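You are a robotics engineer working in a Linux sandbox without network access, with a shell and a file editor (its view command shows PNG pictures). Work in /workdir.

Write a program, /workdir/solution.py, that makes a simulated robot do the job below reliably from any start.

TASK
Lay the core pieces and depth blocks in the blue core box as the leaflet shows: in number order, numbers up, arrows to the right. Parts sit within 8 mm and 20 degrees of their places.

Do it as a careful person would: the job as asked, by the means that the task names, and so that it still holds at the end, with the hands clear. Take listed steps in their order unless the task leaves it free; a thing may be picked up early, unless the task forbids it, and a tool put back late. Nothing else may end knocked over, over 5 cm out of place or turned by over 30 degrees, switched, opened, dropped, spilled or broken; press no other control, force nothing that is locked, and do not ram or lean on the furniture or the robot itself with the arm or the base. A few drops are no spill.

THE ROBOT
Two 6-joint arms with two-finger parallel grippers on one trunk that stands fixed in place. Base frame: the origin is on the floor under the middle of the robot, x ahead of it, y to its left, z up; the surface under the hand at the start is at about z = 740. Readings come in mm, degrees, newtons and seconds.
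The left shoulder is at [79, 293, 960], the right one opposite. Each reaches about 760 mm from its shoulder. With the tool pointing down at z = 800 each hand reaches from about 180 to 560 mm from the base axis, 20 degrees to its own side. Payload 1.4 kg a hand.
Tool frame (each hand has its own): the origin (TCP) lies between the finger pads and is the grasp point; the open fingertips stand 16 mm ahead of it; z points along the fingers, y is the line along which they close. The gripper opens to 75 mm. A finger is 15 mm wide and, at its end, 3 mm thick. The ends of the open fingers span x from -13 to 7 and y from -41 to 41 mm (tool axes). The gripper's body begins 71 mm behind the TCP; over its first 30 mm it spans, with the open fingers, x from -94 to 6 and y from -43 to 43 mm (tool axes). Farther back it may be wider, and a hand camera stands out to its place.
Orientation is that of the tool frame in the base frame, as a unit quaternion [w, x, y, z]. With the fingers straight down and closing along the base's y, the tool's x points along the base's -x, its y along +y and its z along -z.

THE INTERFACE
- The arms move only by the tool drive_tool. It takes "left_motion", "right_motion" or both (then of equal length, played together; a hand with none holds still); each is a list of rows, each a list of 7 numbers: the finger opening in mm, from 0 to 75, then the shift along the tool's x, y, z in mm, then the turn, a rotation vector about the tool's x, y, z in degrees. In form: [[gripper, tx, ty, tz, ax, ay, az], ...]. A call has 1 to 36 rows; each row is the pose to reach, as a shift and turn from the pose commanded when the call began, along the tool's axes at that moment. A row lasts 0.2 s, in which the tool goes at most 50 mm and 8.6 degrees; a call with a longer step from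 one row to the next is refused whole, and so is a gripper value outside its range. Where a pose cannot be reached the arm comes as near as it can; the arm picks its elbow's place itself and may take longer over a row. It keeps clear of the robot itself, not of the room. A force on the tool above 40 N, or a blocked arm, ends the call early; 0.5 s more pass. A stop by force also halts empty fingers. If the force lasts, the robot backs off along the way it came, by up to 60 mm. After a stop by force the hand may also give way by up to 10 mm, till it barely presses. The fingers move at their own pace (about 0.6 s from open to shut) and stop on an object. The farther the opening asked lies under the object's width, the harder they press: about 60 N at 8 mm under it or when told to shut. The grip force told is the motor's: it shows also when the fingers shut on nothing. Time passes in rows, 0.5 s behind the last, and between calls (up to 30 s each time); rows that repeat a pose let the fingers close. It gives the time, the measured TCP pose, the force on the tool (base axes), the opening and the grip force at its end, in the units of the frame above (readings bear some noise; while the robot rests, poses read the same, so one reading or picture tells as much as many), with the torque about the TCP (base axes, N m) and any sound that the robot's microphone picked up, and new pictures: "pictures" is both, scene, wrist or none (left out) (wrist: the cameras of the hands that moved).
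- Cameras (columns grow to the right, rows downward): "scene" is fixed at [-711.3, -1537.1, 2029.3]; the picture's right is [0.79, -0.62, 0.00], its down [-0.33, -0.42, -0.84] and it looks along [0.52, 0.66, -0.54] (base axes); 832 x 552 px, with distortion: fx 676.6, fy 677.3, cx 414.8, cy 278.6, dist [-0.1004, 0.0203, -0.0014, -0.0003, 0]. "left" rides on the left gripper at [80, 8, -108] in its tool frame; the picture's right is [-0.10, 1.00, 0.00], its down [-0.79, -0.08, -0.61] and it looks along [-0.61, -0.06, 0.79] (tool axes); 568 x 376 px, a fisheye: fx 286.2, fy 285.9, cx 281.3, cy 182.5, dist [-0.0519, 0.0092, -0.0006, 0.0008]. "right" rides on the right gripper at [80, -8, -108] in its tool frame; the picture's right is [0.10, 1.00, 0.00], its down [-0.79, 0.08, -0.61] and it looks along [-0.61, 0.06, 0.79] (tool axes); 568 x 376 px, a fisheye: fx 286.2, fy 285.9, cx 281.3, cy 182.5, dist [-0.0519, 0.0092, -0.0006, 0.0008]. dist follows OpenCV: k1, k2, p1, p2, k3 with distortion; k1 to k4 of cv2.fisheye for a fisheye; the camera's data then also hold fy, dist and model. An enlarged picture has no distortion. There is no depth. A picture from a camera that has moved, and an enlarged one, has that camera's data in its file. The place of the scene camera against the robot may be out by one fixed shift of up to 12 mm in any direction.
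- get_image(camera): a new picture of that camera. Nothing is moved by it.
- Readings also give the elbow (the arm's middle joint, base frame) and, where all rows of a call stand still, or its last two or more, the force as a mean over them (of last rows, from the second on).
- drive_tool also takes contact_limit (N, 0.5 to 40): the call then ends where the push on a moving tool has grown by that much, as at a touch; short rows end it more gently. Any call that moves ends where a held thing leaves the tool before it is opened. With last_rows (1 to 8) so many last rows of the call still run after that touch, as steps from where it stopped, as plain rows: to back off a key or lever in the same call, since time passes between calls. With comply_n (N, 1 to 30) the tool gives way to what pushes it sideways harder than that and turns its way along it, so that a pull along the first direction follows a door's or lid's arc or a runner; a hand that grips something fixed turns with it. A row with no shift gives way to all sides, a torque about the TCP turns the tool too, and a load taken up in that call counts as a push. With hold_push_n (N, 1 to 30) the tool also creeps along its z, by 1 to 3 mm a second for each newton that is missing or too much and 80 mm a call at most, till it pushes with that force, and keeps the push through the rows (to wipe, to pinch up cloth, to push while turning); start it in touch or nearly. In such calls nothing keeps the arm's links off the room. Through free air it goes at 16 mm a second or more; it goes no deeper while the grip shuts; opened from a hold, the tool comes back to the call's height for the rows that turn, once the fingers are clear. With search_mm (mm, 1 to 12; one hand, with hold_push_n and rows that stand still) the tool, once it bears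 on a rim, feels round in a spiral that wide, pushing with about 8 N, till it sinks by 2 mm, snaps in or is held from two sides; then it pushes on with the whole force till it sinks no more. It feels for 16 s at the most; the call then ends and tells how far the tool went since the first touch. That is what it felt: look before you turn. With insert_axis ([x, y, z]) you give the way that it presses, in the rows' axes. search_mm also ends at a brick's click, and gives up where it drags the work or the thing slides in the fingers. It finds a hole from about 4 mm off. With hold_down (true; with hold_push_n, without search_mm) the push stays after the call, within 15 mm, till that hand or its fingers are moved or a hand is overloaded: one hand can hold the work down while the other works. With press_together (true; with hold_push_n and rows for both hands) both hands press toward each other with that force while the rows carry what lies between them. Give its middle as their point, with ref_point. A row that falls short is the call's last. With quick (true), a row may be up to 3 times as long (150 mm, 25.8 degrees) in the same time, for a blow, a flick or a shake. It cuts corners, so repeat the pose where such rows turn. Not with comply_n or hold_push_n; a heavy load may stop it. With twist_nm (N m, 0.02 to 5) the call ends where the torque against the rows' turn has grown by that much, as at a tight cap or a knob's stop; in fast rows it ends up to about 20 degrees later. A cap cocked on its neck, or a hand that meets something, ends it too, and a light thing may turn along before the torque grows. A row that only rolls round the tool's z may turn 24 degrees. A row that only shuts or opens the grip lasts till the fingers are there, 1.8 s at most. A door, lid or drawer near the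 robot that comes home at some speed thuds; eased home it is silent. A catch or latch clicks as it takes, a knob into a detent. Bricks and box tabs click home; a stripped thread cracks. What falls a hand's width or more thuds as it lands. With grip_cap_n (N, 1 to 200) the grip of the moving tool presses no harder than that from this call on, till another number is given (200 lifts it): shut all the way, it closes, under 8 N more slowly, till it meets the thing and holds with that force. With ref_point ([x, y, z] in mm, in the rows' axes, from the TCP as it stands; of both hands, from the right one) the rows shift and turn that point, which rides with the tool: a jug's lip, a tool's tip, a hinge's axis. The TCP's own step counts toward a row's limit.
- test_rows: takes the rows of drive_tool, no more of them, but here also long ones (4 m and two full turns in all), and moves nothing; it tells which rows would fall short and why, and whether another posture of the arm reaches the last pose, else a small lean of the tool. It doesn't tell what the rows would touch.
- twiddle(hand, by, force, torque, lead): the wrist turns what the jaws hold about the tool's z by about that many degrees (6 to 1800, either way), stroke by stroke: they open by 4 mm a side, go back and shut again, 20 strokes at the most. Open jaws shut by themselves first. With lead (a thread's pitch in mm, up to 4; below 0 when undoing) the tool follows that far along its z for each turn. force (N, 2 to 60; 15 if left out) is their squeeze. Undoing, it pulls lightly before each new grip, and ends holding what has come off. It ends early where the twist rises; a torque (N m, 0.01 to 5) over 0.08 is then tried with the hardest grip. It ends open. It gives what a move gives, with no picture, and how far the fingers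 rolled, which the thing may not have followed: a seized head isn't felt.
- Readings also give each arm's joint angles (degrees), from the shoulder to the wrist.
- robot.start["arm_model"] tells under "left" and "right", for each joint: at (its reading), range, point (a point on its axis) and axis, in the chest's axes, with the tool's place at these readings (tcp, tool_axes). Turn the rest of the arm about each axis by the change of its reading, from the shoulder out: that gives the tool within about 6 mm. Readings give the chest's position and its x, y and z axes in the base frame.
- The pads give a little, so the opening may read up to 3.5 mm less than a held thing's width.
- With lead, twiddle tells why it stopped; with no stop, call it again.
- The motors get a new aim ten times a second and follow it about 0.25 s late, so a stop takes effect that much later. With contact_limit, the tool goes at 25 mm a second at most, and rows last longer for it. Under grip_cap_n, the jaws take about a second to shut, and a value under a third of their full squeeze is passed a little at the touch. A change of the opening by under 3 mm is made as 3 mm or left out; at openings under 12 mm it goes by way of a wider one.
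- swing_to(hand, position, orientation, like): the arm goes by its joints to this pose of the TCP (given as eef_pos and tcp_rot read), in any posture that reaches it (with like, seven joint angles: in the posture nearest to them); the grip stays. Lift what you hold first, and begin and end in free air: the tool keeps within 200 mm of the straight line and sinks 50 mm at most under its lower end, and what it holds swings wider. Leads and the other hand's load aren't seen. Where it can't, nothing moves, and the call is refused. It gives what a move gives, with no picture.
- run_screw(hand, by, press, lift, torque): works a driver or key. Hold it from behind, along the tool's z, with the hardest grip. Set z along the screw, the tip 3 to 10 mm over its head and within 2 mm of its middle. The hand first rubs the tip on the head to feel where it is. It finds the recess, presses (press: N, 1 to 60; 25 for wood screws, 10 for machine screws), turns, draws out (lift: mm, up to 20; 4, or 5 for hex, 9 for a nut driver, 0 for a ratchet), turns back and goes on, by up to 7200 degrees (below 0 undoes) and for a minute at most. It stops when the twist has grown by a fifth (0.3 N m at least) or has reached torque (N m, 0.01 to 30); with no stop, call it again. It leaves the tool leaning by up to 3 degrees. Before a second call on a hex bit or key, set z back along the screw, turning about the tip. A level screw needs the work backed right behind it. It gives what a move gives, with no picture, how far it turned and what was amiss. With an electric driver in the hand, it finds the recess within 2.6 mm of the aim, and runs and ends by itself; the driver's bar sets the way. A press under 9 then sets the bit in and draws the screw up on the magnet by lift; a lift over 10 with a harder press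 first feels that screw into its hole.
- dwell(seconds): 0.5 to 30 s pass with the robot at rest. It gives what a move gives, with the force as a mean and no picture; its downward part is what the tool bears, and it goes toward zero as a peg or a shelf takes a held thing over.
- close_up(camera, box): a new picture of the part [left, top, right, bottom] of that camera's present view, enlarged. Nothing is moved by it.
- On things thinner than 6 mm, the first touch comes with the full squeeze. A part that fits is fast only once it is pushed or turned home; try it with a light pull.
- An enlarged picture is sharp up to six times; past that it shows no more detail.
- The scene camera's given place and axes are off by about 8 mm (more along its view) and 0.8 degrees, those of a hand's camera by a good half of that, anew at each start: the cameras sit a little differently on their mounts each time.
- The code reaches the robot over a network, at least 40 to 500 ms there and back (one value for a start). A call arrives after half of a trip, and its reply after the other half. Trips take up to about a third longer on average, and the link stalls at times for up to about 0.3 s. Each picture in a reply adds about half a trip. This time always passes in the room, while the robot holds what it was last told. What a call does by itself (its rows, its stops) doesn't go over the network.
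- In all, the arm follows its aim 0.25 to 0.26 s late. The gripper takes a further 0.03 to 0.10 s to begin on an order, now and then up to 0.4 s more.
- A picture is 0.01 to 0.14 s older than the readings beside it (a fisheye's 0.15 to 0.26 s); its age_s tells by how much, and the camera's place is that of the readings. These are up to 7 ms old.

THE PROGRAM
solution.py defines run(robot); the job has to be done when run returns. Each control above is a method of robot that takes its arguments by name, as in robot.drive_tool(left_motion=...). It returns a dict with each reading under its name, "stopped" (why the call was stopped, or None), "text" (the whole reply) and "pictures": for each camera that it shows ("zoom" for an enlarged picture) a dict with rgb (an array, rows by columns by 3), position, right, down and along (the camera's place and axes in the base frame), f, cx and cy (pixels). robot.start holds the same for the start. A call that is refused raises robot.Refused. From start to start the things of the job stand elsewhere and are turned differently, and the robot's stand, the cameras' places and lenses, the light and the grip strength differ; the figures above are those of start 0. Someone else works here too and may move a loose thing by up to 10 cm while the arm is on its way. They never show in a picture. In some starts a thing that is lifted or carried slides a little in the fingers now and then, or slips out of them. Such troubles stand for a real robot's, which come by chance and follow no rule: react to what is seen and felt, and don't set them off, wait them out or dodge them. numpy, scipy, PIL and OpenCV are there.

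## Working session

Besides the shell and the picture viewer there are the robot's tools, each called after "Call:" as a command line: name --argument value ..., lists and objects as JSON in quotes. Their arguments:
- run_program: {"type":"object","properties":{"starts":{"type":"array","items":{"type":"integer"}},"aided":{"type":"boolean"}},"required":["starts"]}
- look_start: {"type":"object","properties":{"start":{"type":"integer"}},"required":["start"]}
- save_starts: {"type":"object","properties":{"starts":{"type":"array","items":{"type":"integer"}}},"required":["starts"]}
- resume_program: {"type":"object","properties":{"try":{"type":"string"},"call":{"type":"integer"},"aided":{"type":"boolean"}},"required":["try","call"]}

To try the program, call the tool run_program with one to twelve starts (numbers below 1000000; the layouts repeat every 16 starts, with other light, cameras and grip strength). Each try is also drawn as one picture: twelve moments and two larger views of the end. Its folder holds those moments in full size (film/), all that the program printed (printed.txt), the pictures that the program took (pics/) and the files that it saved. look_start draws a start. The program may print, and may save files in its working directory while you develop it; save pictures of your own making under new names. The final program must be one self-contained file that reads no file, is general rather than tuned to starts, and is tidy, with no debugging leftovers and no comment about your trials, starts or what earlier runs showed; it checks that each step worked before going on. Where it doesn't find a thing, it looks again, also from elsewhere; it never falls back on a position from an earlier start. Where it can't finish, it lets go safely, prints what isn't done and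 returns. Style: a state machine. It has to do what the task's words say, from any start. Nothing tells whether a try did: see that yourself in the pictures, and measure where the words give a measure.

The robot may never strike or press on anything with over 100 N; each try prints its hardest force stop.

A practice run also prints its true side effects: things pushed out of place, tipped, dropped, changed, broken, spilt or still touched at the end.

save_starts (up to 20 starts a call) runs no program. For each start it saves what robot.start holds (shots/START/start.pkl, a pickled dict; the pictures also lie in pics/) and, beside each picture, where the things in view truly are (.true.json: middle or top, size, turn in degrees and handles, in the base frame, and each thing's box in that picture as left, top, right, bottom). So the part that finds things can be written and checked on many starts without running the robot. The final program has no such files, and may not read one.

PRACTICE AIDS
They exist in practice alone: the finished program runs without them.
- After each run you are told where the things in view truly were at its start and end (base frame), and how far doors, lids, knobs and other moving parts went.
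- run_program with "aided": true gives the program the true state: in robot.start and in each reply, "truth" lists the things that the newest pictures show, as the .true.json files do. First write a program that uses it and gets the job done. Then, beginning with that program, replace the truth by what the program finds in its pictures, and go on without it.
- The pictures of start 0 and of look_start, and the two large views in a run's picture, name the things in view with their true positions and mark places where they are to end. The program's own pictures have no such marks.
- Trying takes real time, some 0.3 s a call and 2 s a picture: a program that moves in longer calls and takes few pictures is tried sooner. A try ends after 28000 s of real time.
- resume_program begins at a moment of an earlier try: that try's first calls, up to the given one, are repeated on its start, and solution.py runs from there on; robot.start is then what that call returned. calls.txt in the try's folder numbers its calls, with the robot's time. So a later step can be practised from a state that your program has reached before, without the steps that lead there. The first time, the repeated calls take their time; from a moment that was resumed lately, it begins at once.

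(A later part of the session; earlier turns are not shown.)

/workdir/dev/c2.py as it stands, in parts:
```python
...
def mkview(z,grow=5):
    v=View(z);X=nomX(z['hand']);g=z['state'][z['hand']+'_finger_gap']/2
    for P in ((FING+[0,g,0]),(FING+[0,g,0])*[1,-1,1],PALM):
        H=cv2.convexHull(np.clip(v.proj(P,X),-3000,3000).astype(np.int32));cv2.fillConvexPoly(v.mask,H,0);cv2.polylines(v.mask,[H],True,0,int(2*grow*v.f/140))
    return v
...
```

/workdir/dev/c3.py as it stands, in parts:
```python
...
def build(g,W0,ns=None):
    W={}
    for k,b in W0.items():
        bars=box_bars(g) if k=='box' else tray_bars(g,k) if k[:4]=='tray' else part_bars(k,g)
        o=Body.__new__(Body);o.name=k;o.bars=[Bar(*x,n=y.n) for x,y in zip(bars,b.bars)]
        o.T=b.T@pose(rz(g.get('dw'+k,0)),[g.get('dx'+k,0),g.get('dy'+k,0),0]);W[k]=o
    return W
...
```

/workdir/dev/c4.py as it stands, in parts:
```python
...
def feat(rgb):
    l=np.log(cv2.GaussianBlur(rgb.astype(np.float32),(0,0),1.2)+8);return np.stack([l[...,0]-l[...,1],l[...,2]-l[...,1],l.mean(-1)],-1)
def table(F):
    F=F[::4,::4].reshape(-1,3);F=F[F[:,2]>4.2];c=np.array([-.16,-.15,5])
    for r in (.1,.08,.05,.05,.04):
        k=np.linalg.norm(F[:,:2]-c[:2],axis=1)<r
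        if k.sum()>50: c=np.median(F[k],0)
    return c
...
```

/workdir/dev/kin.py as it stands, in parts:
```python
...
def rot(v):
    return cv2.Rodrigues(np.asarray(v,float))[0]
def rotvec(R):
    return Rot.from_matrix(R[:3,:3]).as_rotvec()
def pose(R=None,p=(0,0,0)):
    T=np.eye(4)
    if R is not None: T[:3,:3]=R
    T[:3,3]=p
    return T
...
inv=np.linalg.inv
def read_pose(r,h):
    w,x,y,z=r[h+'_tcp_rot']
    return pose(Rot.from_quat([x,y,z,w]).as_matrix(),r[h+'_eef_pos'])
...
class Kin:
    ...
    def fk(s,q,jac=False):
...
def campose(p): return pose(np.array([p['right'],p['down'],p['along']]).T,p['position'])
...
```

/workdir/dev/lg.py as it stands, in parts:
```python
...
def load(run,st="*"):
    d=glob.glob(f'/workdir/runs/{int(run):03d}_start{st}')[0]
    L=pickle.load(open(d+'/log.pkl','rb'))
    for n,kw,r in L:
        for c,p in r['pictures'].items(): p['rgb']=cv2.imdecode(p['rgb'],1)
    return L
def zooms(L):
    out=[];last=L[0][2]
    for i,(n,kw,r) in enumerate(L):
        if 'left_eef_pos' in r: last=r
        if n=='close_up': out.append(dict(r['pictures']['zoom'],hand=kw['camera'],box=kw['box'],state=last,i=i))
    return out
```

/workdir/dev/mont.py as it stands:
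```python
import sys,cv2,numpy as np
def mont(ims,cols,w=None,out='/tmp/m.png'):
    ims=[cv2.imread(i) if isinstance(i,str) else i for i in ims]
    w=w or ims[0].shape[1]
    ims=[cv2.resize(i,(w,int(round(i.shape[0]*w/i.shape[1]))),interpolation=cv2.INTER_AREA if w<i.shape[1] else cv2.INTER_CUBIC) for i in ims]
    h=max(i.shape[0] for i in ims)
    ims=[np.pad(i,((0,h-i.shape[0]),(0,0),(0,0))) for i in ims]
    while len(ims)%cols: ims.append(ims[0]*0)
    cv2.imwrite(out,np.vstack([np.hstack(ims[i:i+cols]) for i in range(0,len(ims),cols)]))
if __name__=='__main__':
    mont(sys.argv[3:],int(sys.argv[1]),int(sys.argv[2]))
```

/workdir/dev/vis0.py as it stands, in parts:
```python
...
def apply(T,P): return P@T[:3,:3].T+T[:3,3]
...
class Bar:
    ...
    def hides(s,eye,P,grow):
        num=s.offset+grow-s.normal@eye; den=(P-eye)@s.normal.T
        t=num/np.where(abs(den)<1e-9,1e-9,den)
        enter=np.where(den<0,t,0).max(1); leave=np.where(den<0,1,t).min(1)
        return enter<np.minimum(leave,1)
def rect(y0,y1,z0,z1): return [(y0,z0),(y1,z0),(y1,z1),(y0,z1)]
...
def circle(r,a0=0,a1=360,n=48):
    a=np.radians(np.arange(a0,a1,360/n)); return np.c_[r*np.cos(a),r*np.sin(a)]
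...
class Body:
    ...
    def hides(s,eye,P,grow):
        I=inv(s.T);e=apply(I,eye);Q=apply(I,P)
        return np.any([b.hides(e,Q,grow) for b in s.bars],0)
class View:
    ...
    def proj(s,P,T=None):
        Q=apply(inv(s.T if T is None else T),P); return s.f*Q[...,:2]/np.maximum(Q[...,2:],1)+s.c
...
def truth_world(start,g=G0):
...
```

View /tmp/m.png

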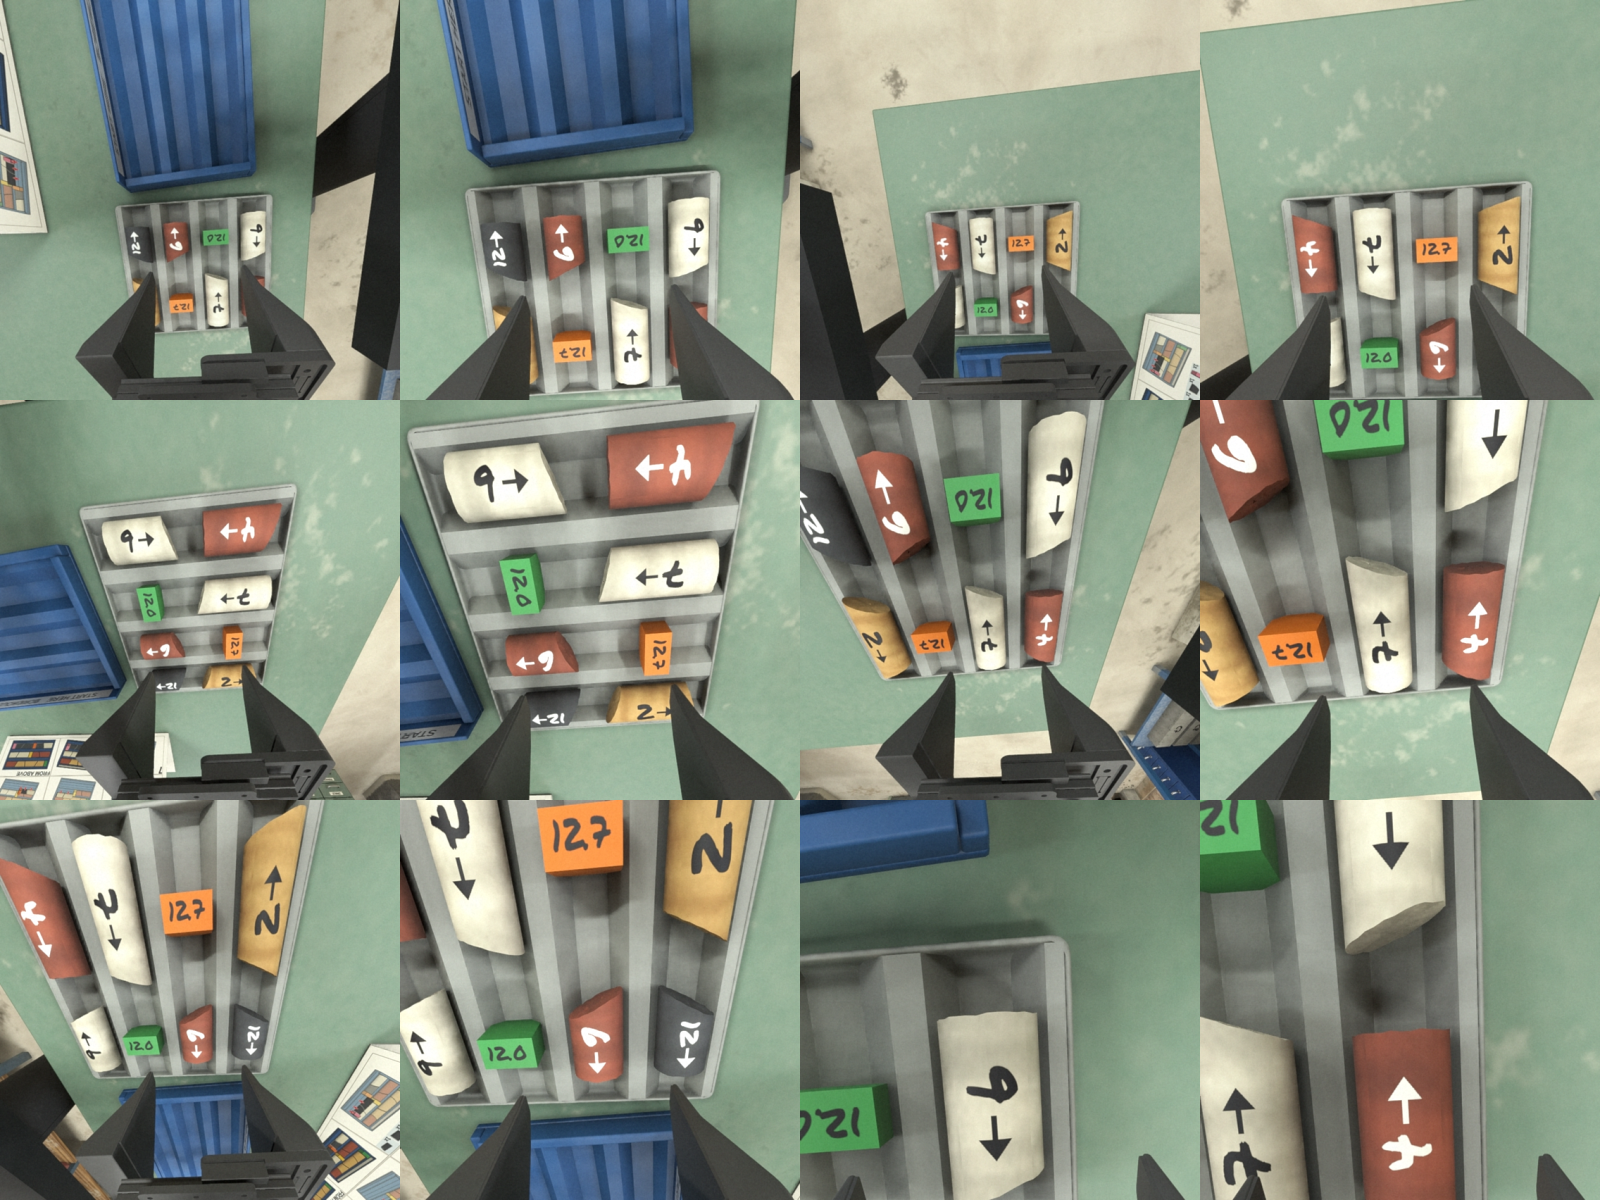

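```bash
cd /workdir/dev; cat > c8.py <<'E'
from c2 import *
np.set_printoptions(suppress=True,linewidth=200)
D=pickle.load(open('D.pkl','rb'))
def torque(k,q):
    T,Jm=k.fk(q,True)
    # lever arms: horizontal distance of hand mass (60 mm behind tcp) from each axis, plus forearm
    c=T[:3,3]-T[:3,2]*100+T[:3,0]*-20
    Jc=Jm[:3]+np.cross(Jm[3:].T,c-T[:3,3]).T
    return -Jc[2]/300
def models(k):
    def base(q,x,dq=0): return k.fk(q+x[:6]+dq)@pose(rot(np.radians(x[9:12])),x[6:9])
    return {'off':(12,lambda q,x:base(q,x)),
     'off+t':(15,lambda q,x:pose(None,x[12:15])@base(q,x)),
     'off+t+sag':(21,lambda q,x:pose(None,x[12:15])@base(q,x,x[15:21]*torque(k,q))),
     'off+T':(18,lambda q,x:pose(rot(np.radians(x[15:18])),x[12:15])@base(q,x)),
     'off+gain':(18,lambda q,x:base(q,x,x[12:18]*(q-k.at)/50)),
     'off+t+gain':(21,lambda q,x:pose(None,x[12:15])@base(q,x,x[15:21]*(q-k.at)/50)),
    }
for key,(k,rows) in D.items():
    print(key,len(rows))
    for name,(n,f) in models(k).items():
        def res(x,pr=True):
            r=[]
            for q0,d,T,Rd,e,i,qq in rows:
                P=f(q0,x);r.append(np.r_[T[:3,3]-P[:3,3],np.degrees(rotvec(T@inv(P)))*5])
            w=np.full(n,.1);w[6:9]=.5;w[9:12]=1
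            if n>12 and '+t' in name.lower(): w[12:15]=.02
            return np.r_[np.ravel(r),x*w] if pr else np.array(r)
        x=least_squares(res,np.zeros(n),loss='soft_l1',f_scale=1).x;r=res(x,False)
        print('  %-11s'%name,np.sqrt(np.mean(np.minimum(r**2,16),0)).round(2),x.round(1))
E
python c8.py
```

```text
(0, 'left') 40
  off         [1.49 1.9  1.31 1.25 0.73 0.63] [-0.3  2.  -2.3  2.5  0.5  0.7  4.8  0.4 -3.9  0.2  0.2 -0.1]
  off+t       [0.54 1.2  0.46 1.27 0.65 0.62] [ 0.2  0.   0.2  1.8  0.5  1.2  2.9  0.2 -2.5  0.2  0.2 -0.1  8.7  2.2 -1.1]
  off+t+sag   [0.38 1.19 0.36 1.05 0.64 0.6 ] [ 0.2 -0.9  0.5  2.3  0.5  1.2  3.1  0.2 -1.1  0.2  0.3 -0.   9.5  2.1 -2.1 -0.   0.5 -0.3  3.1  2.  -0.7]
  off+T       [0.46 1.1  0.33 0.65 0.56 0.61] [-1.4  0.8  0.2  2.1  0.4  1.3  2.3  0.2 -2.2  0.3 -0.1 -0.1 16.5  3.5 -3.1 -0.  -1.  -1.7]
  off+gain    [1.01 1.46 0.72 1.28 0.82 1.01] [-0.4  2.  -2.4  2.5  0.5  0.8  3.7  0.1 -2.7  0.3  0.2 -0.  -0.6 -0.5 -0.2 -0.6 -0.3  0.1]
  off+t+gain  [0.43 1.13 0.42 1.07 0.61 0.58] [ 0.2 -0.5  0.2  2.2  0.5  1.2  2.5  0.2 -1.4  0.2  0.2 -0.1  9.8  2.  -3.4 -0.   0.2 -0.2 -0.6 -0.3 -0. ]
(0, 'right') 44
  off         [0.63 1.13 0.39 1.13 0.54 0.58] [-0.4  0.5 -0.1  0.3 -0.4  1.   2.8 -0.2 -3.9 -0.   0.2  0. ]
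  off+t       [0.5  0.73 0.44 1.09 0.51 0.58] [-0.2 -0.1  0.5  0.2 -0.4  1.2  2.4 -0.3 -3.8 -0.   0.1  0.1  2.6 -1.1 -0.9]
  off+t+sag   [0.4  0.7  0.34 0.98 0.47 0.58] [-0.2 -1.   0.9  0.6 -0.4  1.2  2.9 -0.2 -2.1 -0.1  0.4  0.1  3.2 -1.2 -1.4 -0.   0.5 -0.6  2.9  2.5 -0.4]
  off+T       [0.44 0.67 0.35 0.41 0.44 0.58] [-1.2  0.9  0.3  0.4 -0.4  1.2  2.3 -0.2 -3.6 -0.  -0.   0.  11.5 -1.3 -2.   0.  -0.9  1. ]
  off+gain    [0.51 0.82 0.28 1.03 0.59 0.72] [-0.4  0.4 -0.4  0.6 -0.4  1.   2.5 -0.1 -2.  -0.   0.2  0.  -0.3  0.1  0.  -0.3 -0.6 -0. ]
  off+t+gain  [0.4  0.69 0.33 0.97 0.55 0.56] [-0.2 -0.5  0.3  0.7 -0.4  1.2  2.3 -0.2 -1.9 -0.   0.2  0.   3.1 -1.  -2.1 -0.1  0.2 -0.1 -0.5 -0.5 -0. ]
(3, 'left') 28
  off         [0.83 1.5  0.71 1.67 0.62 0.51] [-0.5  0.5 -0.6  0.9 -0.6 -1.1  3.3  0.2 -1.8  0.1 -0.5 -0. ]
  off+t       [0.5  0.81 0.81 1.65 0.67 0.51] [-0.3 -0.1  0.3  0.6 -0.6 -0.8  2.4  0.1 -3.   0.1 -0.5 -0.   3.8  0.6 -0.8]
  off+t+sag   [0.38 0.81 0.74 1.6  0.65 0.52] [-0.3 -0.5  0.1  0.6 -0.7 -0.8  2.9  0.1 -1.2  0.  -0.2 -0.   3.9  0.5  1.  -0.   0.3  0.4  1.7  2.6 -4.2]
  off+T       [0.39 0.81 0.4  0.74 0.51 0.48] [-1.4  0.8  0.   0.8 -0.9 -0.9  2.2  0.1 -3.3  0.1 -0.7 -0.  12.3  3.2 -3.3  0.1 -0.9 -1. ]
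  off+gain    [0.75 1.16 0.65 1.68 0.58 0.74] [-0.5  0.6 -0.5  0.7 -0.6 -1.   2.8  0.1 -2.2  0.1 -0.4 -0.  -0.2 -0.3 -0.2 -0.2 -0.2  0. ]
  off+t+gain  [0.5  0.8  0.75 1.6  0.75 0.52] [-0.3 -0.3  0.4  0.6 -0.6 -0.8  2.3  0.1 -2.6  0.1 -0.5 -0.   4.1  0.4 -1.   0.   0.  -0.1 -0.1 -0.3 -0. ]
(3, 'right') 28
  off         [1.02 0.75 1.63 1.11 0.63 0.65] [ 0.1 -0.5  1.9 -2.4  0.3  0.7  2.4  1.1 -5.8 -0.  -0.  -0.2]
  off+t       [0.75 0.71 0.87 1.12 0.59 0.64] [-0.1  0.5  0.4 -2.   0.3  0.4  3.5  0.1 -4.1 -0.1 -0.  -0.  -5.5 -1.2  1.9]
  off+t+sag   [0.62 0.6  0.78 0.91 0.61 0.64] [-0.  -0.9  1.3 -1.4  0.3  0.5  3.7  0.2 -1.7 -0.   0.2 -0.  -4.2 -1.   1.  -0.   0.7 -1.2  3.3  2.3  2.1]
  off+T       [0.5  0.59 0.41 0.68 0.44 0.65] [-0.7  1.   0.1 -1.3 -0.2  0.5  2.8 -0.1 -4.6 -0.1 -0.3  0.   7.9 -4.9 -2.9 -0.1 -1.   0.7]
  off+gain    [0.64 0.62 1.05 0.95 0.86 0.59] [ 0.1 -1.   1.5 -1.8  0.3  0.6  2.4  0.4 -2.   0.  -0.1 -0.1  0.2  0.6 -0.2 -0.5 -0.5 -0.1]
  off+t+gain  [0.55 0.59 0.83 0.96 0.61 0.58] [-0.  -0.1  0.2 -1.4  0.3  0.4  2.9  0.2 -2.4 -0.  -0.1 -0.  -4.4 -1.2 -0.6 -0.1  0.4 -0.1 -0.5 -0.3 -0. ]
(14, 'left') 27
  off         [2.09 2.95 2.25 0.82 0.96 0.91] [-2.1  3.3 -4.8  5.6 -2.3 -1.3  5.5  0.8 -0.6  0.3  0.  -0.1]
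  off+t       [0.63 1.23 0.57 0.66 0.74 0.9 ] [-0.8 -0.5  0.5  4.2 -2.4  0.   2.4  0.4 -2.2  0.3 -0.  -0.1 19.7  2.  -5. ]
  off+t+sag   [0.45 1.2  0.44 0.65 0.6  0.89] [-0.8 -1.1  0.6  4.3 -2.4  0.1  3.   0.3 -0.7  0.3  0.2 -0.1 20.2  2.2 -4.2 -0.   0.3 -0.   3.1  2.7  2.4]
  off+T       [0.58 1.18 0.45 0.43 0.71 0.89] [-2.3 -0.   0.4  4.3 -2.5  0.   2.3  0.3 -2.4  0.3 -0.1 -0.1 19.6  3.1 -5.9 -0.  -0.5 -1.4]
  off+gain    [1.47 2.46 1.34 1.14 1.4  2.36] [-1.6  3.7 -4.8  5.5 -2.3 -1.1  4.2 -0.1 -0.1  0.3  0.1  0.  -1.4 -1.2 -0.1 -0.4  0.2  0.1]
  off+t+gain  [0.43 1.12 0.44 0.65 0.7  0.79] [-0.9 -0.9  0.4  4.4 -2.4 -0.1  2.2  0.2 -1.5  0.3 -0.  -0.  20.3  1.4 -7.4 -0.   0.  -0.4 -1.  -0.2 -0.1]
(14, 'right') 28
  off         [1.23 1.41 0.68 1.11 0.74 0.58] [-1.   0.6 -0.3  0.4 -1.3  2.2  3.6  0.7 -3.6 -0.4  0.4 -0.1]
  off+t       [0.5  0.72 0.8  1.13 0.61 0.58] [-0.3  0.2  0.2  0.3 -1.3  2.8  2.9  0.2 -3.1 -0.3  0.4 -0.   2.9 -4.1  0.3]
  off+t+sag   [0.47 0.66 0.66 0.98 0.57 0.56] [-0.3 -0.9  1.5  0.7 -1.3  2.7  3.5  0.1 -1.3 -0.3  0.7 -0.   3.5 -3.8 -0.2  0.   0.7 -1.8  3.6  3.8 -3.6]
  off+T       [0.43 0.63 0.29 0.6  0.37 0.56] [-1.2  1.   0.   0.4 -1.6  2.7  2.6  0.2 -3.4 -0.3  0.2 -0.  11.3 -8.2 -2.2 -0.2 -0.8  0.8]
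  off+gain    [1.22 1.18 0.66 1.11 0.65 0.66] [-1.   0.4 -0.5  0.5 -1.3  2.2  3.2  0.8 -1.5 -0.3  0.4 -0.1 -0.2  0.3 -0.  -0.7 -0.  -0. ]
  off+t+gain  [0.44 0.66 0.67 1.04 0.61 0.56] [-0.3 -0.3 -0.   0.8 -1.3  2.7  2.7  0.2 -1.4 -0.3  0.4 -0.   3.7 -4.1 -1.7  0.   0.6 -0.  -0.5 -0.6 -0. ]
```

```bash
cd /workdir/dev; cat > m1.py <<'E'
from c3 import *
np.set_printoptions(suppress=True,linewidth=200,precision=3)
L=load(7,0)
for h in ('left','right'):
    k=Kin(L[0][2],h);print(h,k.at,k.lim.tolist());print(np.c_[k.pt,k.ax]);print(k.T0)
print([ (kk,type(v).__name__) for kk,v in L[0][2].items()]);print(L[5][2]['text'])
Z=[z for z in zooms(L) if z['box'][0]!=150]+zooms(load(6))
for h in ('left','right'):
    Xs=[inv(read_pose(z['state'],h))@campose(z) for st in (0,3,14) for z in zooms(load(7,st)) if z['hand']==h]
    print(np.mean(Xs,0).round(4),np.std(Xs,0)[:3,3])
g,Ts,Q=pickle.load(open('g3_0.pkl','rb'));W=build(g,truth_world(0,g))
out=[]
for k in PL:
    b=W[k];u,w=np.meshgrid(np.arange(-36,36,.2),np.arange(22,-22,-.2))
    P=np.stack([u,21*np.sin(w/21),21*np.cos(w/21)],-1) if k.isdigit() else np.stack([u,w,u*0+23],-1)
    best=None
    for z,T,q in zip(Z,Ts,Q):
        v=mkview(z) if 'v' not in z else z['v'];z['v']=v;v.T=T
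        C=apply(b.T,P[::20,::20].reshape(-1,3));uv=v.proj(C)
        if q[0]<.6 or uv.min()<0 or uv.max()>567 or v.at(uv[None],v.mask).min()==0: continue
        d=T[:3,3]-b.T[:3,3];s=v.f*(d[2]/np.linalg.norm(d))**3/np.linalg.norm(d)
        if best is None or s>best[0]: best=(s,v)
    v=best[1];im=v.at(v.proj(apply(b.T,P)),v.rgb)[...,::-1].copy();cv2.putText(im,'%s %.1f'%(k,best[0]),(2,14),0,.5,(255,0,255));im[::50,::5]=255;im[::5,30::50]=255;out.append(im)
mont(out,4)
E
python m1.py
```

```text
left [20.33 19.5  85.43 74.84 90.15 20.17] [[-148.0, 173.0], [-88.0, 118.0], [2.0, 175.0], [-88.0, 88.0], [2.0, 178.0], [-118.0, 118.0]]
[[  60.1    299.7    918.9      0.       0.      -1.   ]
 [  78.8    292.7    959.8      0.347    0.938    0.   ]
 [ 161.5    262.1   1208.7      0.347    0.938    0.   ]
 [ 398.     174.5   1203.5      0.347    0.938    0.   ]
 [ 435.3    160.7   1129.7      0.938   -0.347    0.004]
 [ 398.4    174.5   1094.2     -0.005   -0.001    1.   ]]
[[ -1.      0.003   0.005 355.   ]
 [  0.003   1.      0.001 174.7  ]
 [ -0.005   0.001  -1.    963.   ]
 [  0.      0.      0.      1.   ]]
right [19.83 18.77 86.43 74.64 89.77 19.66] [[-148.0, 173.0], [-88.0, 118.0], [2.0, 175.0], [-88.0, 88.0], [2.0, 178.0], [-118.0, 118.0]]
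[[  60.1   -300.3    918.9      0.       0.       1.   ]
 [  78.9   -293.5    959.8     -0.339    0.941    0.   ]
 [ 158.8   -264.7   1209.8     -0.339    0.941    0.   ]
 [ 396.    -179.2   1203.4     -0.339    0.941    0.   ]
 [ 433.4   -165.7   1129.5     -0.941   -0.339   -0.003]
 [ 396.3   -178.9   1094.1      0.001    0.005   -1.   ]]
[[  -1.      -0.003    0.001  352.5  ]
 [  -0.003    1.       0.005 -178.5  ]
 [  -0.001    0.005   -1.     963.1  ]
 [   0.       0.       0.       1.   ]]
[('stopped', 'NoneType'), ('text', 'str'), ('time', 'float'), ('left_eef_pos', 'list'), ('left_tcp_rot', 'list'), ('left_wrist_force', 'list'), ('left_ft_torque', 'list'), ('left_finger_gap', 'float'), ('left_finger_force', 'float'), ('left_joint angles', 'list'), ('left_elbow', 'list'), ('right_eef_pos', 'list'), ('right_tcp_rot', 'list'), ('right_wrist_force', 'list'), ('right_ft_torque', 'list'), ('right_finger_gap', 'float'), ('right_finger_force', 'float'), ('right_joint angles', 'list'), ('right_elbow', 'list'), ('chest position', 'list'), ('chest axes', 'list'), ('truth', 'list'), ('pictures', 'dict'), ('arm_model', 'dict')]
1.69 times; it has an f, cx and cy of its own
[[  -0.097   -0.787   -0.609   79.795]
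 [   0.995   -0.077   -0.059    7.781]
 [  -0.      -0.612    0.791 -107.435]
 [   0.       0.       0.       1.   ]] [0.278 0.316 0.182]
[[   0.098   -0.787   -0.609   79.766]
 [   0.995    0.077    0.06    -7.767]
 [  -0.      -0.612    0.791 -107.61 ]
 [   0.       0.       0.       1.   ]] [0.674 0.649 0.216]
```

View /tmp/m.png

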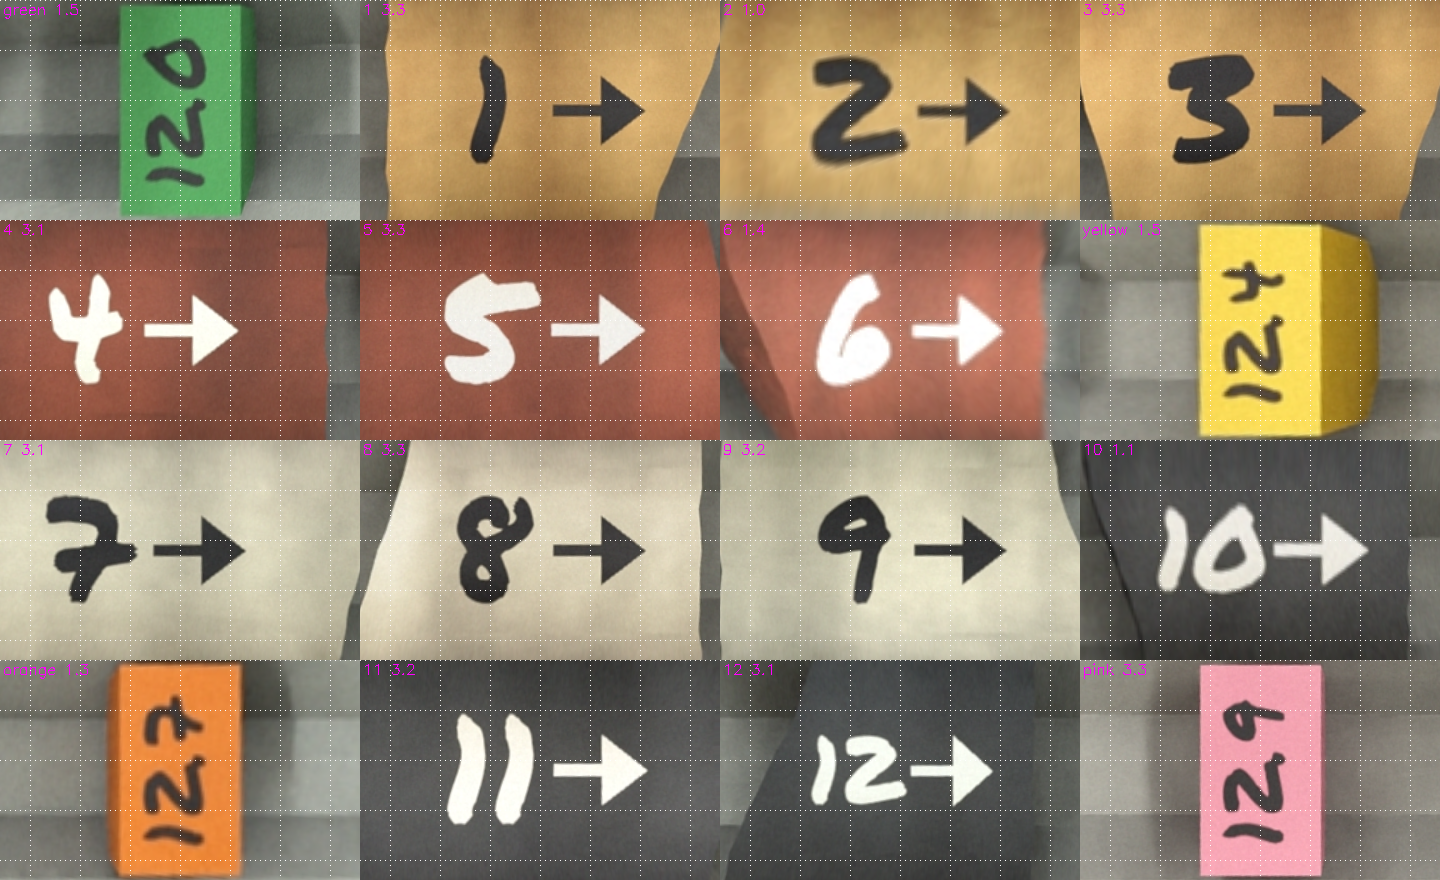

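```bash
cd /workdir/dev; cp /tmp/m.png marks.png; cat > m2.py <<'E'
import cv2,numpy as np
from scipy.optimize import least_squares
from mont import mont
im=cv2.imread('marks.png')
# glyph: tile (col,row), scale, strokes in picture pixels
G={'1':(1,0,1,[[(487,66),(497,100),(482,153)]]),
'2':(2,0,1,[[(822,74),(852,67),(880,85),(822,150),(898,141)]]),
'3':(3,0,1,[[(1178,78),(1240,68),(1200,100),(1238,122),(1220,148),(1183,152)]]),
'4':(0,1,1,[[(58,297),(64,328),(113,324)],[(99,285),(88,373)]]),
'5':(1,1,1,[[(530,294),(482,288),(456,315),(502,348),(485,372),(456,366)]]),
'6':(2,1,1,[[(866,285),(838,320),(828,362),(845,374),(878,355),(868,338),(842,345)]]),
'7':(0,2,1,[[(57,509),(104,514),(100,552),(79,591)],[(66,557),(126,552)]]),
'8':(1,2,1,[[(490,506),(468,518),(472,545),(498,572),(487,593),(469,580),(482,548),(522,524),(520,506)]]),
'9':(2,2,1,[[(876,532),(842,548),(828,534),(862,505),(878,530),(862,593)]]),
'0':(3,2,.81,[[(1240,516),(1212,545),(1203,572),(1228,583),(1256,558),(1240,516)]])}
out=[]
for k,(c,r,sc,S) in G.items():
    A=np.vstack(S).astype(float);lo=(A.min(0)-16).astype(int);hi=(A.max(0)+17).astype(int)
    t=cv2.medianBlur(im[lo[1]:hi[1],lo[0]:hi[0]],5).astype(float).mean(2);bg=np.median(np.r_[t[0],t[-1]]);ink=np.median([t[int(y)-lo[1],int(x)-lo[0]] for x,y in A]);t=np.clip((t-bg)/(ink-bg),0,1)
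    P=np.stack(np.meshgrid(np.arange(lo[0],hi[0]),np.arange(lo[1],hi[1])),-1)
    def render(x):
        X=x.reshape(-1,2);d=np.full(t.shape,99.);o=0
        for s in S:
            for a,b in zip(X[o:o+len(s)-1],X[o+1:o+len(s)]):
                u=np.clip((P-a)@(b-a)/((b-a)@(b-a)),0,1);d=np.minimum(d,np.linalg.norm(P-a-u[...,None]*(b-a),axis=-1))
            o+=len(s)
        return 1/(1+np.exp(d-11*sc))
    x=least_squares(lambda x:np.r_[(render(x)-t).ravel(),(x-A.ravel())*.3],A.ravel()).x
    X=x.reshape(-1,2);X=(X-[X[:,0].min(),r*220+110])*[1,-1]/5/sc;o=0;R=[]
    for s in S: R.append(' '.join('%g,%g'%tuple(np.round(p*2)/2+0) for p in X[o:o+len(s)]));o+=len(s)
    print('    "%s": "%s",'%(k,'; '.join(R)),'#',np.corrcoef(render(x).ravel(),t.ravel())[0,1].round(2))
E
python m2.py
```

```text
    "1": "1.5,8 3,2.5 0,-8.5", # 0.97
    "2": "3,7.5 10.5,8.5 14.5,5 0,-8.5 17.5,-6.5", # 0.93
    "3": "0,7 13,8.5 3.5,1 11.5,-2 11,-7 1,-8.5", # 0.89
    "4": "0,5.5 2,0 11,1.5; 8.5,8.5 5.5,-8", # 0.95
    "5": "15,6.5 3,7.5 0,3 9.5,-3 8.5,-8 0.5,-7.5", # 0.88
    "6": "8,9 3,3 0,-7 3,-9 11,-5 9,-1 3.5,-4.5", # 0.96
    "7": "0,8 9,7.5 10,2 4.5,-8; 1.5,-2 13.5,-0.5", # 0.97
    "8": "6.5,7.5 2.5,8.5 0,4 7,-5.5 4.5,-9 0.5,-6.5 1.5,-2 11,5 11,8", # 0.93
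    "9": "9.5,3 0,1.5 0,5 6,9 9,6 6.5,-8", # 0.95
    "0": "9.5,9 1,0 0,-6.5 6,-8 13.5,-4 9.5,8.5", # 0.97
```

Call:
look_start --start 6

```text
time: 0.0
left_eef_pos: [352.6, 253.1, 963.2]
left_tcp_rot: [0.001, 0.002, 1.0, -0.003]
left_wrist_force: [0.3, -0.5, -0.2]
left_ft_torque: [0.0, 0.0, 0.01]
left_finger_gap: 75.0
left_finger_force: 0.0
left_joint angles: [7.8, 14.8, 0.0, 91.7, 73.4, 89.8, 7.7]
left_elbow: [147.2, 288.0, 1215.2]
right_eef_pos: [284.4, -424.9, 959.7]
right_tcp_rot: [-0.001, 0.0, 1.0, -0.003]
right_wrist_force: [-0.7, -0.8, -0.1]
right_ft_torque: [-0.01, 0.02, -0.03]
right_finger_gap: 75.0
right_finger_force: 0.1
right_joint angles: [-24.7, 5.3, 0.0, 103.6, 71.0, 90.4, -24.6]
right_elbow: [101.1, -319.0, 1223.0]
chest position: [-0.1, 0.1, 959.9]
chest axes: [[1.0, 0.0, 0.0], [0.0, 1.0, 0.0], [0.0, 0.0, 1.0]]
pictures: runs/008_start6/pics/000_scene.png, runs/008_start6/pics/000_right.png, runs/008_start6/pics/000_left.png
```

View /workdir/runs/008_start6/pics/000_scene.png

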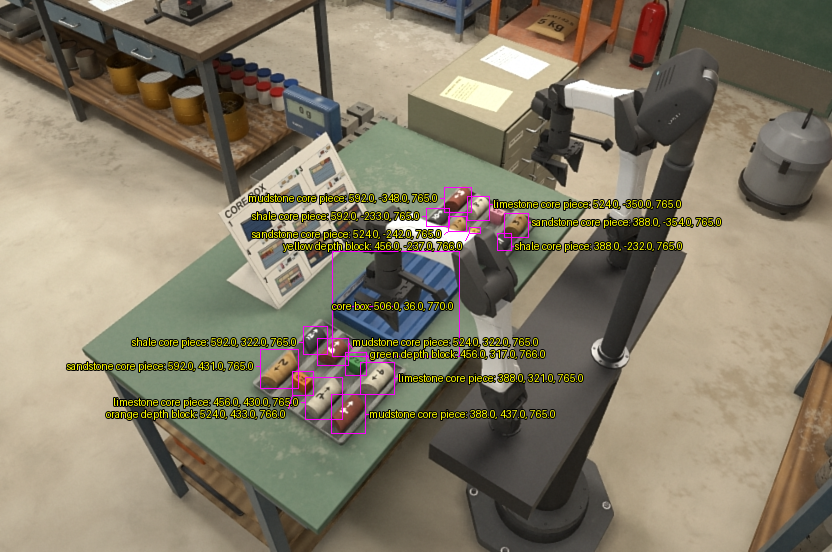

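View /workdir/dev/plan.png

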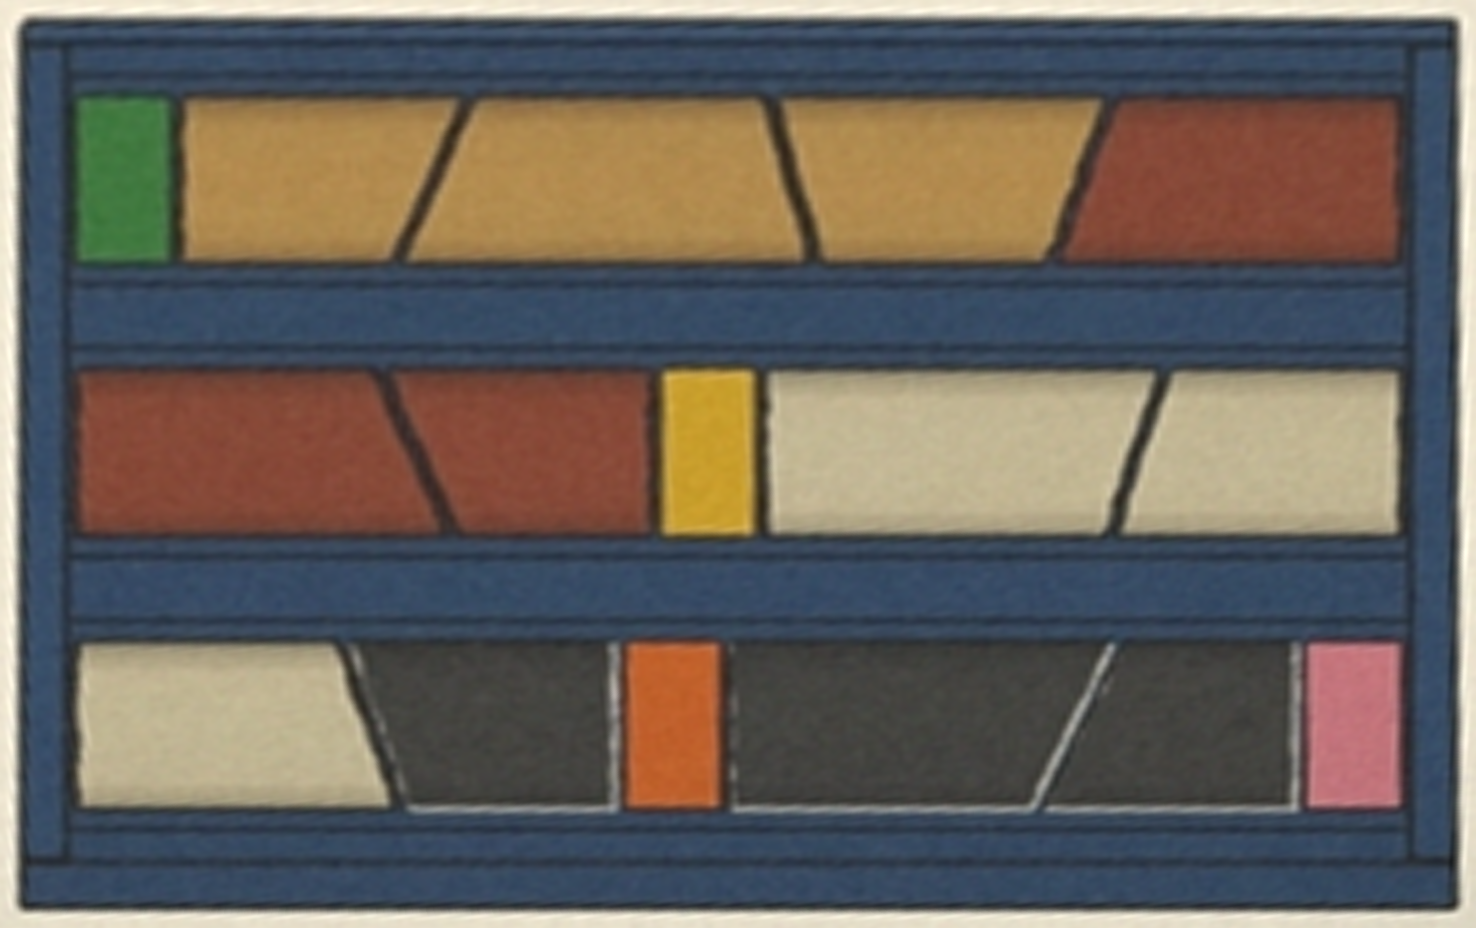

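```bash
cd /workdir; python -c "
import json,pickle
for s in range(16):
    S=pickle.load(open(f'shots/{s}/start.pkl','rb'))
    T={}
    for c in ['scene','left','right']:
        J=json.load(open(f'shots/{s}/pics/000_{c}.true.json'))
        for t in J['things']: T[t['name']]=t
    print(s,S['left_eef_pos'],S['right_eef_pos'],S['left_tcp_rot'],T['core box']['centre'],T['core box']['yaw'],T.get('green depth block',{}).get('centre'),[k for k in T if 'core' not in k and 'block' not in k],list(J.keys()))
print(T['core box'])
"
```

```text
0 [354.9, 175.1, 963.1] [352.5, -178.3, 963.2] [0.003, 0.002, 1.0, 0.001] [453.0, -58.0, 770.0] -87.0 [406.0, 217.0, 766.0] [] ['time_s', 'things']
1 [316.6, 105.7, 983.9] [304.6, -136.7, 1011.8] [-0.001, 0.002, 1.0, -0.002] [391.0, -50.0, 770.0] -91.0 [306.0, 217.0, 766.0] [] ['time_s', 'things']
2 [207.7, 515.2, 963.4] [269.3, -46.7, 963.4] [-0.001, -0.002, 1.0, 0.005] [466.0, 94.0, 770.0] -86.0 [406.0, 367.0, 766.0] [] ['time_s', 'things']
3 [295.3, 262.9, 1002.2] [266.4, -61.8, 996.6] [0.0, 0.001, 1.0, 0.001] [381.0, 51.0, 770.0] -89.0 [306.0, 317.0, 766.0] [] ['time_s', 'things']
4 [273.3, 191.6, 1020.9] [253.6, -101.2, 1013.1] [-0.001, 0.001, 1.0, -0.001] [371.0, -12.0, 770.0] -92.0 [306.0, 267.0, 766.0] [] ['time_s', 'things']
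5 [306.8, 131.0, 963.1] [275.0, -439.3, 961.1] [0.0, 0.002, 1.0, -0.003] [438.0, -7.0, 770.0] -83.0 [356.0, 267.0, 766.0] [] ['time_s', 'things']
6 [352.6, 253.1, 963.2] [284.4, -424.9, 959.7] [0.001, 0.002, 1.0, -0.003] [506.0, 36.0, 770.0] -89.0 [456.0, 317.0, 766.0] [] ['time_s', 'things']
7 [293.3, 158.4, 989.7] [314.5, -111.5, 963.6] [-0.001, 0.002, 1.0, -0.002] [481.0, -3.0, 770.0] -89.0 [406.0, 267.0, 766.0] [] ['time_s', 'things']
8 [314.0, 114.2, 984.4] [258.9, -463.6, 962.4] [0.0, 0.001, 1.0, -0.003] [469.0, -64.0, 770.0] -92.0 [406.0, 217.0, 766.0] [] ['time_s', 'things']
9 [252.7, 103.5, 1012.6] [312.5, -119.6, 963.3] [0.0, 0.001, 1.0, -0.002] [348.0, -63.0, 770.0] -88.0 [306.0, 217.0, 766.0] [] ['time_s', 'things']
10 [295.4, 261.3, 962.9] [272.0, -28.6, 963.2] [0.0, 0.0, 1.0, -0.004] [376.0, 97.0, 770.0] -87.0 [306.0, 367.0, 766.0] [] ['time_s', 'things']
11 [332.4, 212.5, 963.1] [292.4, -410.0, 960.1] [-0.001, 0.001, 1.0, -0.002] [357.0, 43.0, 770.0] -90.0 [306.0, 317.0, 766.0] [] ['time_s', 'things']
12 [305.1, 138.4, 963.6] [313.3, -118.1, 963.4] [0.002, 0.001, 1.0, 0.0] [393.0, -62.0, 770.0] -89.0 [356.0, 217.0, 766.0] [] ['time_s', 'things']
13 [298.6, 150.9, 987.2] [277.6, -434.0, 961.0] [0.001, 0.001, 1.0, 0.001] [362.0, 4.0, 770.0] -90.0 [306.0, 267.0, 766.0] [] ['time_s', 'things']
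14 [365.8, 249.0, 963.1] [322.4, -87.7, 963.4] [0.004, 0.0, 1.0, 0.0] [418.0, -14.0, 770.0] -87.0 [356.0, 267.0, 766.0] [] ['time_s', 'things']
15 [313.1, 117.5, 963.2] [260.8, -467.3, 963.3] [0.001, 0.001, 1.0, -0.001] [453.0, -59.0, 770.0] -88.0 [406.0, 217.0, 766.0] [] ['time_s', 'things']
{'name': 'core box', 'centre': [453.0, -59.0, 770.0], 'size': [359.0, 222.0, 60.0], 'yaw': -88.0, 'tilt': 0, 'foot_top_z': [740.0, 800.0], 'box': [394, 145, 556, 273]}
```

```bash
cd /workdir/dev; cat > m3.py <<'E'
from c4 import *
np.set_printoptions(suppress=True,linewidth=200,precision=2)
from collections import defaultdict
S=defaultdict(list)
for st in (0,3,14):
    L=load(7,st);Z=[z for z in zooms(L) if z['box'][0]!=150]
    g,Ts,Q=pickle.load(open(f'g3_{st}.pkl','rb'));W=build(g,truth_world(st,g));B=list(W.values())
    tb=[]
    for z,T,q in list(zip(Z,Ts,Q))[::2]:
        if q[0]<.8: continue
        v=mkview(z);v.T=T;F=feat(v.rgb);t=table(F);tb.append(t);F=F-t;eye=T[:3,3]
        uv=np.stack(np.meshgrid(np.arange(4,564,5.),np.arange(4,564,5.)),-1).reshape(-1,2);uv=uv[v.at(uv[None],v.mask)[0]>0]
        far=apply(T,np.c_[(uv-v.c)/v.f,np.ones(len(uv))]*2000);far=eye+(far-eye)*((eye[2]-741)/(eye[2]-far[:,2]))[:,None]
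        f=v.at(uv[None],F)[0];free=np.ones(len(uv),bool)
        for k in PL:
            b=W[k];inn=b.hides(eye,far,-3);out=b.hides(eye,far,3);free&=~out
            S[PL[k][0]].append(f[inn])
        for k in ('box','trayL','trayR'):
            b=W[k];fl=Body('f',[(rect(-100,100,0,20),-170,170) if k=='box' else (rect(-130,130,0,15),-117,117)],b.T)
            S[k[:4]].append(f[fl.hides(eye,far,0)&free])
    print(st,np.array(tb)[:,2].round(2),np.array(tb)[:,:2].std(0))
for k,v in S.items():
    v=np.vstack(v);print(k,len(v));print(np.percentile(v,[3,15,30,50,70,85,97],axis=0).T)
im=np.full((600,1500,3),255,np.uint8)
C=dict(COL,tray=(120,120,120),limestone=(200,200,0),shale=(0,0,0))
for k,v in S.items():
    v=np.vstack(v);v=v[np.random.permutation(len(v))[:2500]]
    for p in v:
        for u in ((350+p[0]*350,150-p[1]*250),(1200+p[1]*400,250-p[2]*200)): cv2.circle(im,(int(u[0]),int(u[1])+80),1,C[k][::-1])
cv2.imwrite('/tmp/m.png',im)
E
python m3.py
```

```text
0 [4.98 4.99 4.93 5.05 5.02 4.96 5.12 4.97 5.02 4.97 4.98 5.01 4.94 4.99 4.83 4.96 5.   5.03 4.98 4.98 4.97 5.06 4.91 4.89 4.98 4.84 4.91 4.89] [0.02 0.01]
3 [4.93 4.84 4.73 4.9  4.91 4.89 4.78 4.74 4.72 4.73 4.78 4.78 4.77 4.78 4.68 4.73 4.76 4.65 4.75 4.59 4.67 4.65 4.73 4.66 4.75 4.7  4.8 ] [0.02 0.01]
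14 [4.84 4.82 4.8  4.98 4.91 4.82 4.84 4.78 4.81 4.87 4.83 4.83 4.78 4.7  4.84 4.87 4.85 4.85 4.72 4.96 4.89 4.68 4.77 4.81 4.72 4.77 4.75] [0.02 0.01]
green 4934
[[-0.5  -0.47 -0.45 -0.4  -0.36 -0.33  0.01]
 [-0.42 -0.39 -0.37 -0.34 -0.31 -0.28  0.01]
 [-0.94 -0.83 -0.76 -0.41 -0.11 -0.05 -0.03]]
sandstone 12772
[[ 0.19  0.33  0.34  0.36  0.37  0.38  0.41]
 [-0.32 -0.31 -0.29 -0.28 -0.26 -0.24  0.11]
 [-0.78 -0.48 -0.18 -0.    0.09  0.15  0.28]]
mudstone 12229
[[ 0.15  0.51  0.6   0.62  0.64  0.65  0.66]
 [-0.07 -0.05 -0.04 -0.03 -0.01  0.02  0.13]
 [-0.9  -0.67 -0.45 -0.3  -0.19 -0.09  0.57]]
yellow 2997
[[ 0.24  0.27  0.28  0.31  0.35  0.37  0.39]
 [-1.16 -1.09 -1.01 -0.84 -0.71 -0.62 -0.09]
 [-0.62 -0.5  -0.39 -0.01  0.22  0.26  0.3 ]]
limestone 16081
[[ 0.15  0.16  0.17  0.18  0.18  0.19  0.19]
 [ 0.    0.02  0.03  0.04  0.04  0.05  0.13]
 [-0.61 -0.08  0.2   0.34  0.41  0.46  0.54]]
shale 23045
[[ 0.12  0.13  0.14  0.14  0.15  0.16  0.17]
 [ 0.11  0.13  0.14  0.15  0.16  0.16  0.17]
 [-1.19 -0.84 -0.66 -0.45 -0.33 -0.2   0.6 ]]
orange 1045
[[ 0.33  0.55  0.6   0.62  0.68  0.76  0.78]
 [-0.82 -0.71 -0.57 -0.52 -0.43 -0.27  0.04]
 [-0.89 -0.72 -0.55 -0.18 -0.07 -0.04  0.03]]
pink 877
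[[ 0.33  0.44  0.46  0.48  0.52  0.59  0.63]
 [ 0.18  0.21  0.22  0.23  0.23  0.24  0.24]
 [-0.62 -0.33 -0.16  0.18  0.3   0.34  0.36]]
box 146561
[[-0.34 -0.29 -0.24 -0.2  -0.16 -0.13 -0.08]
 [ 0.43  0.46  0.48  0.5   0.53  0.55  0.57]
 [-0.89 -0.54 -0.4  -0.28 -0.16 -0.08  0.01]]
tray 123742
[[ 0.12  0.13  0.14  0.14  0.15  0.16  0.18]
 [ 0.04  0.07  0.08  0.09  0.1   0.11  0.11]
 [-0.76 -0.45 -0.25 -0.08  0.06  0.17  0.29]]
```

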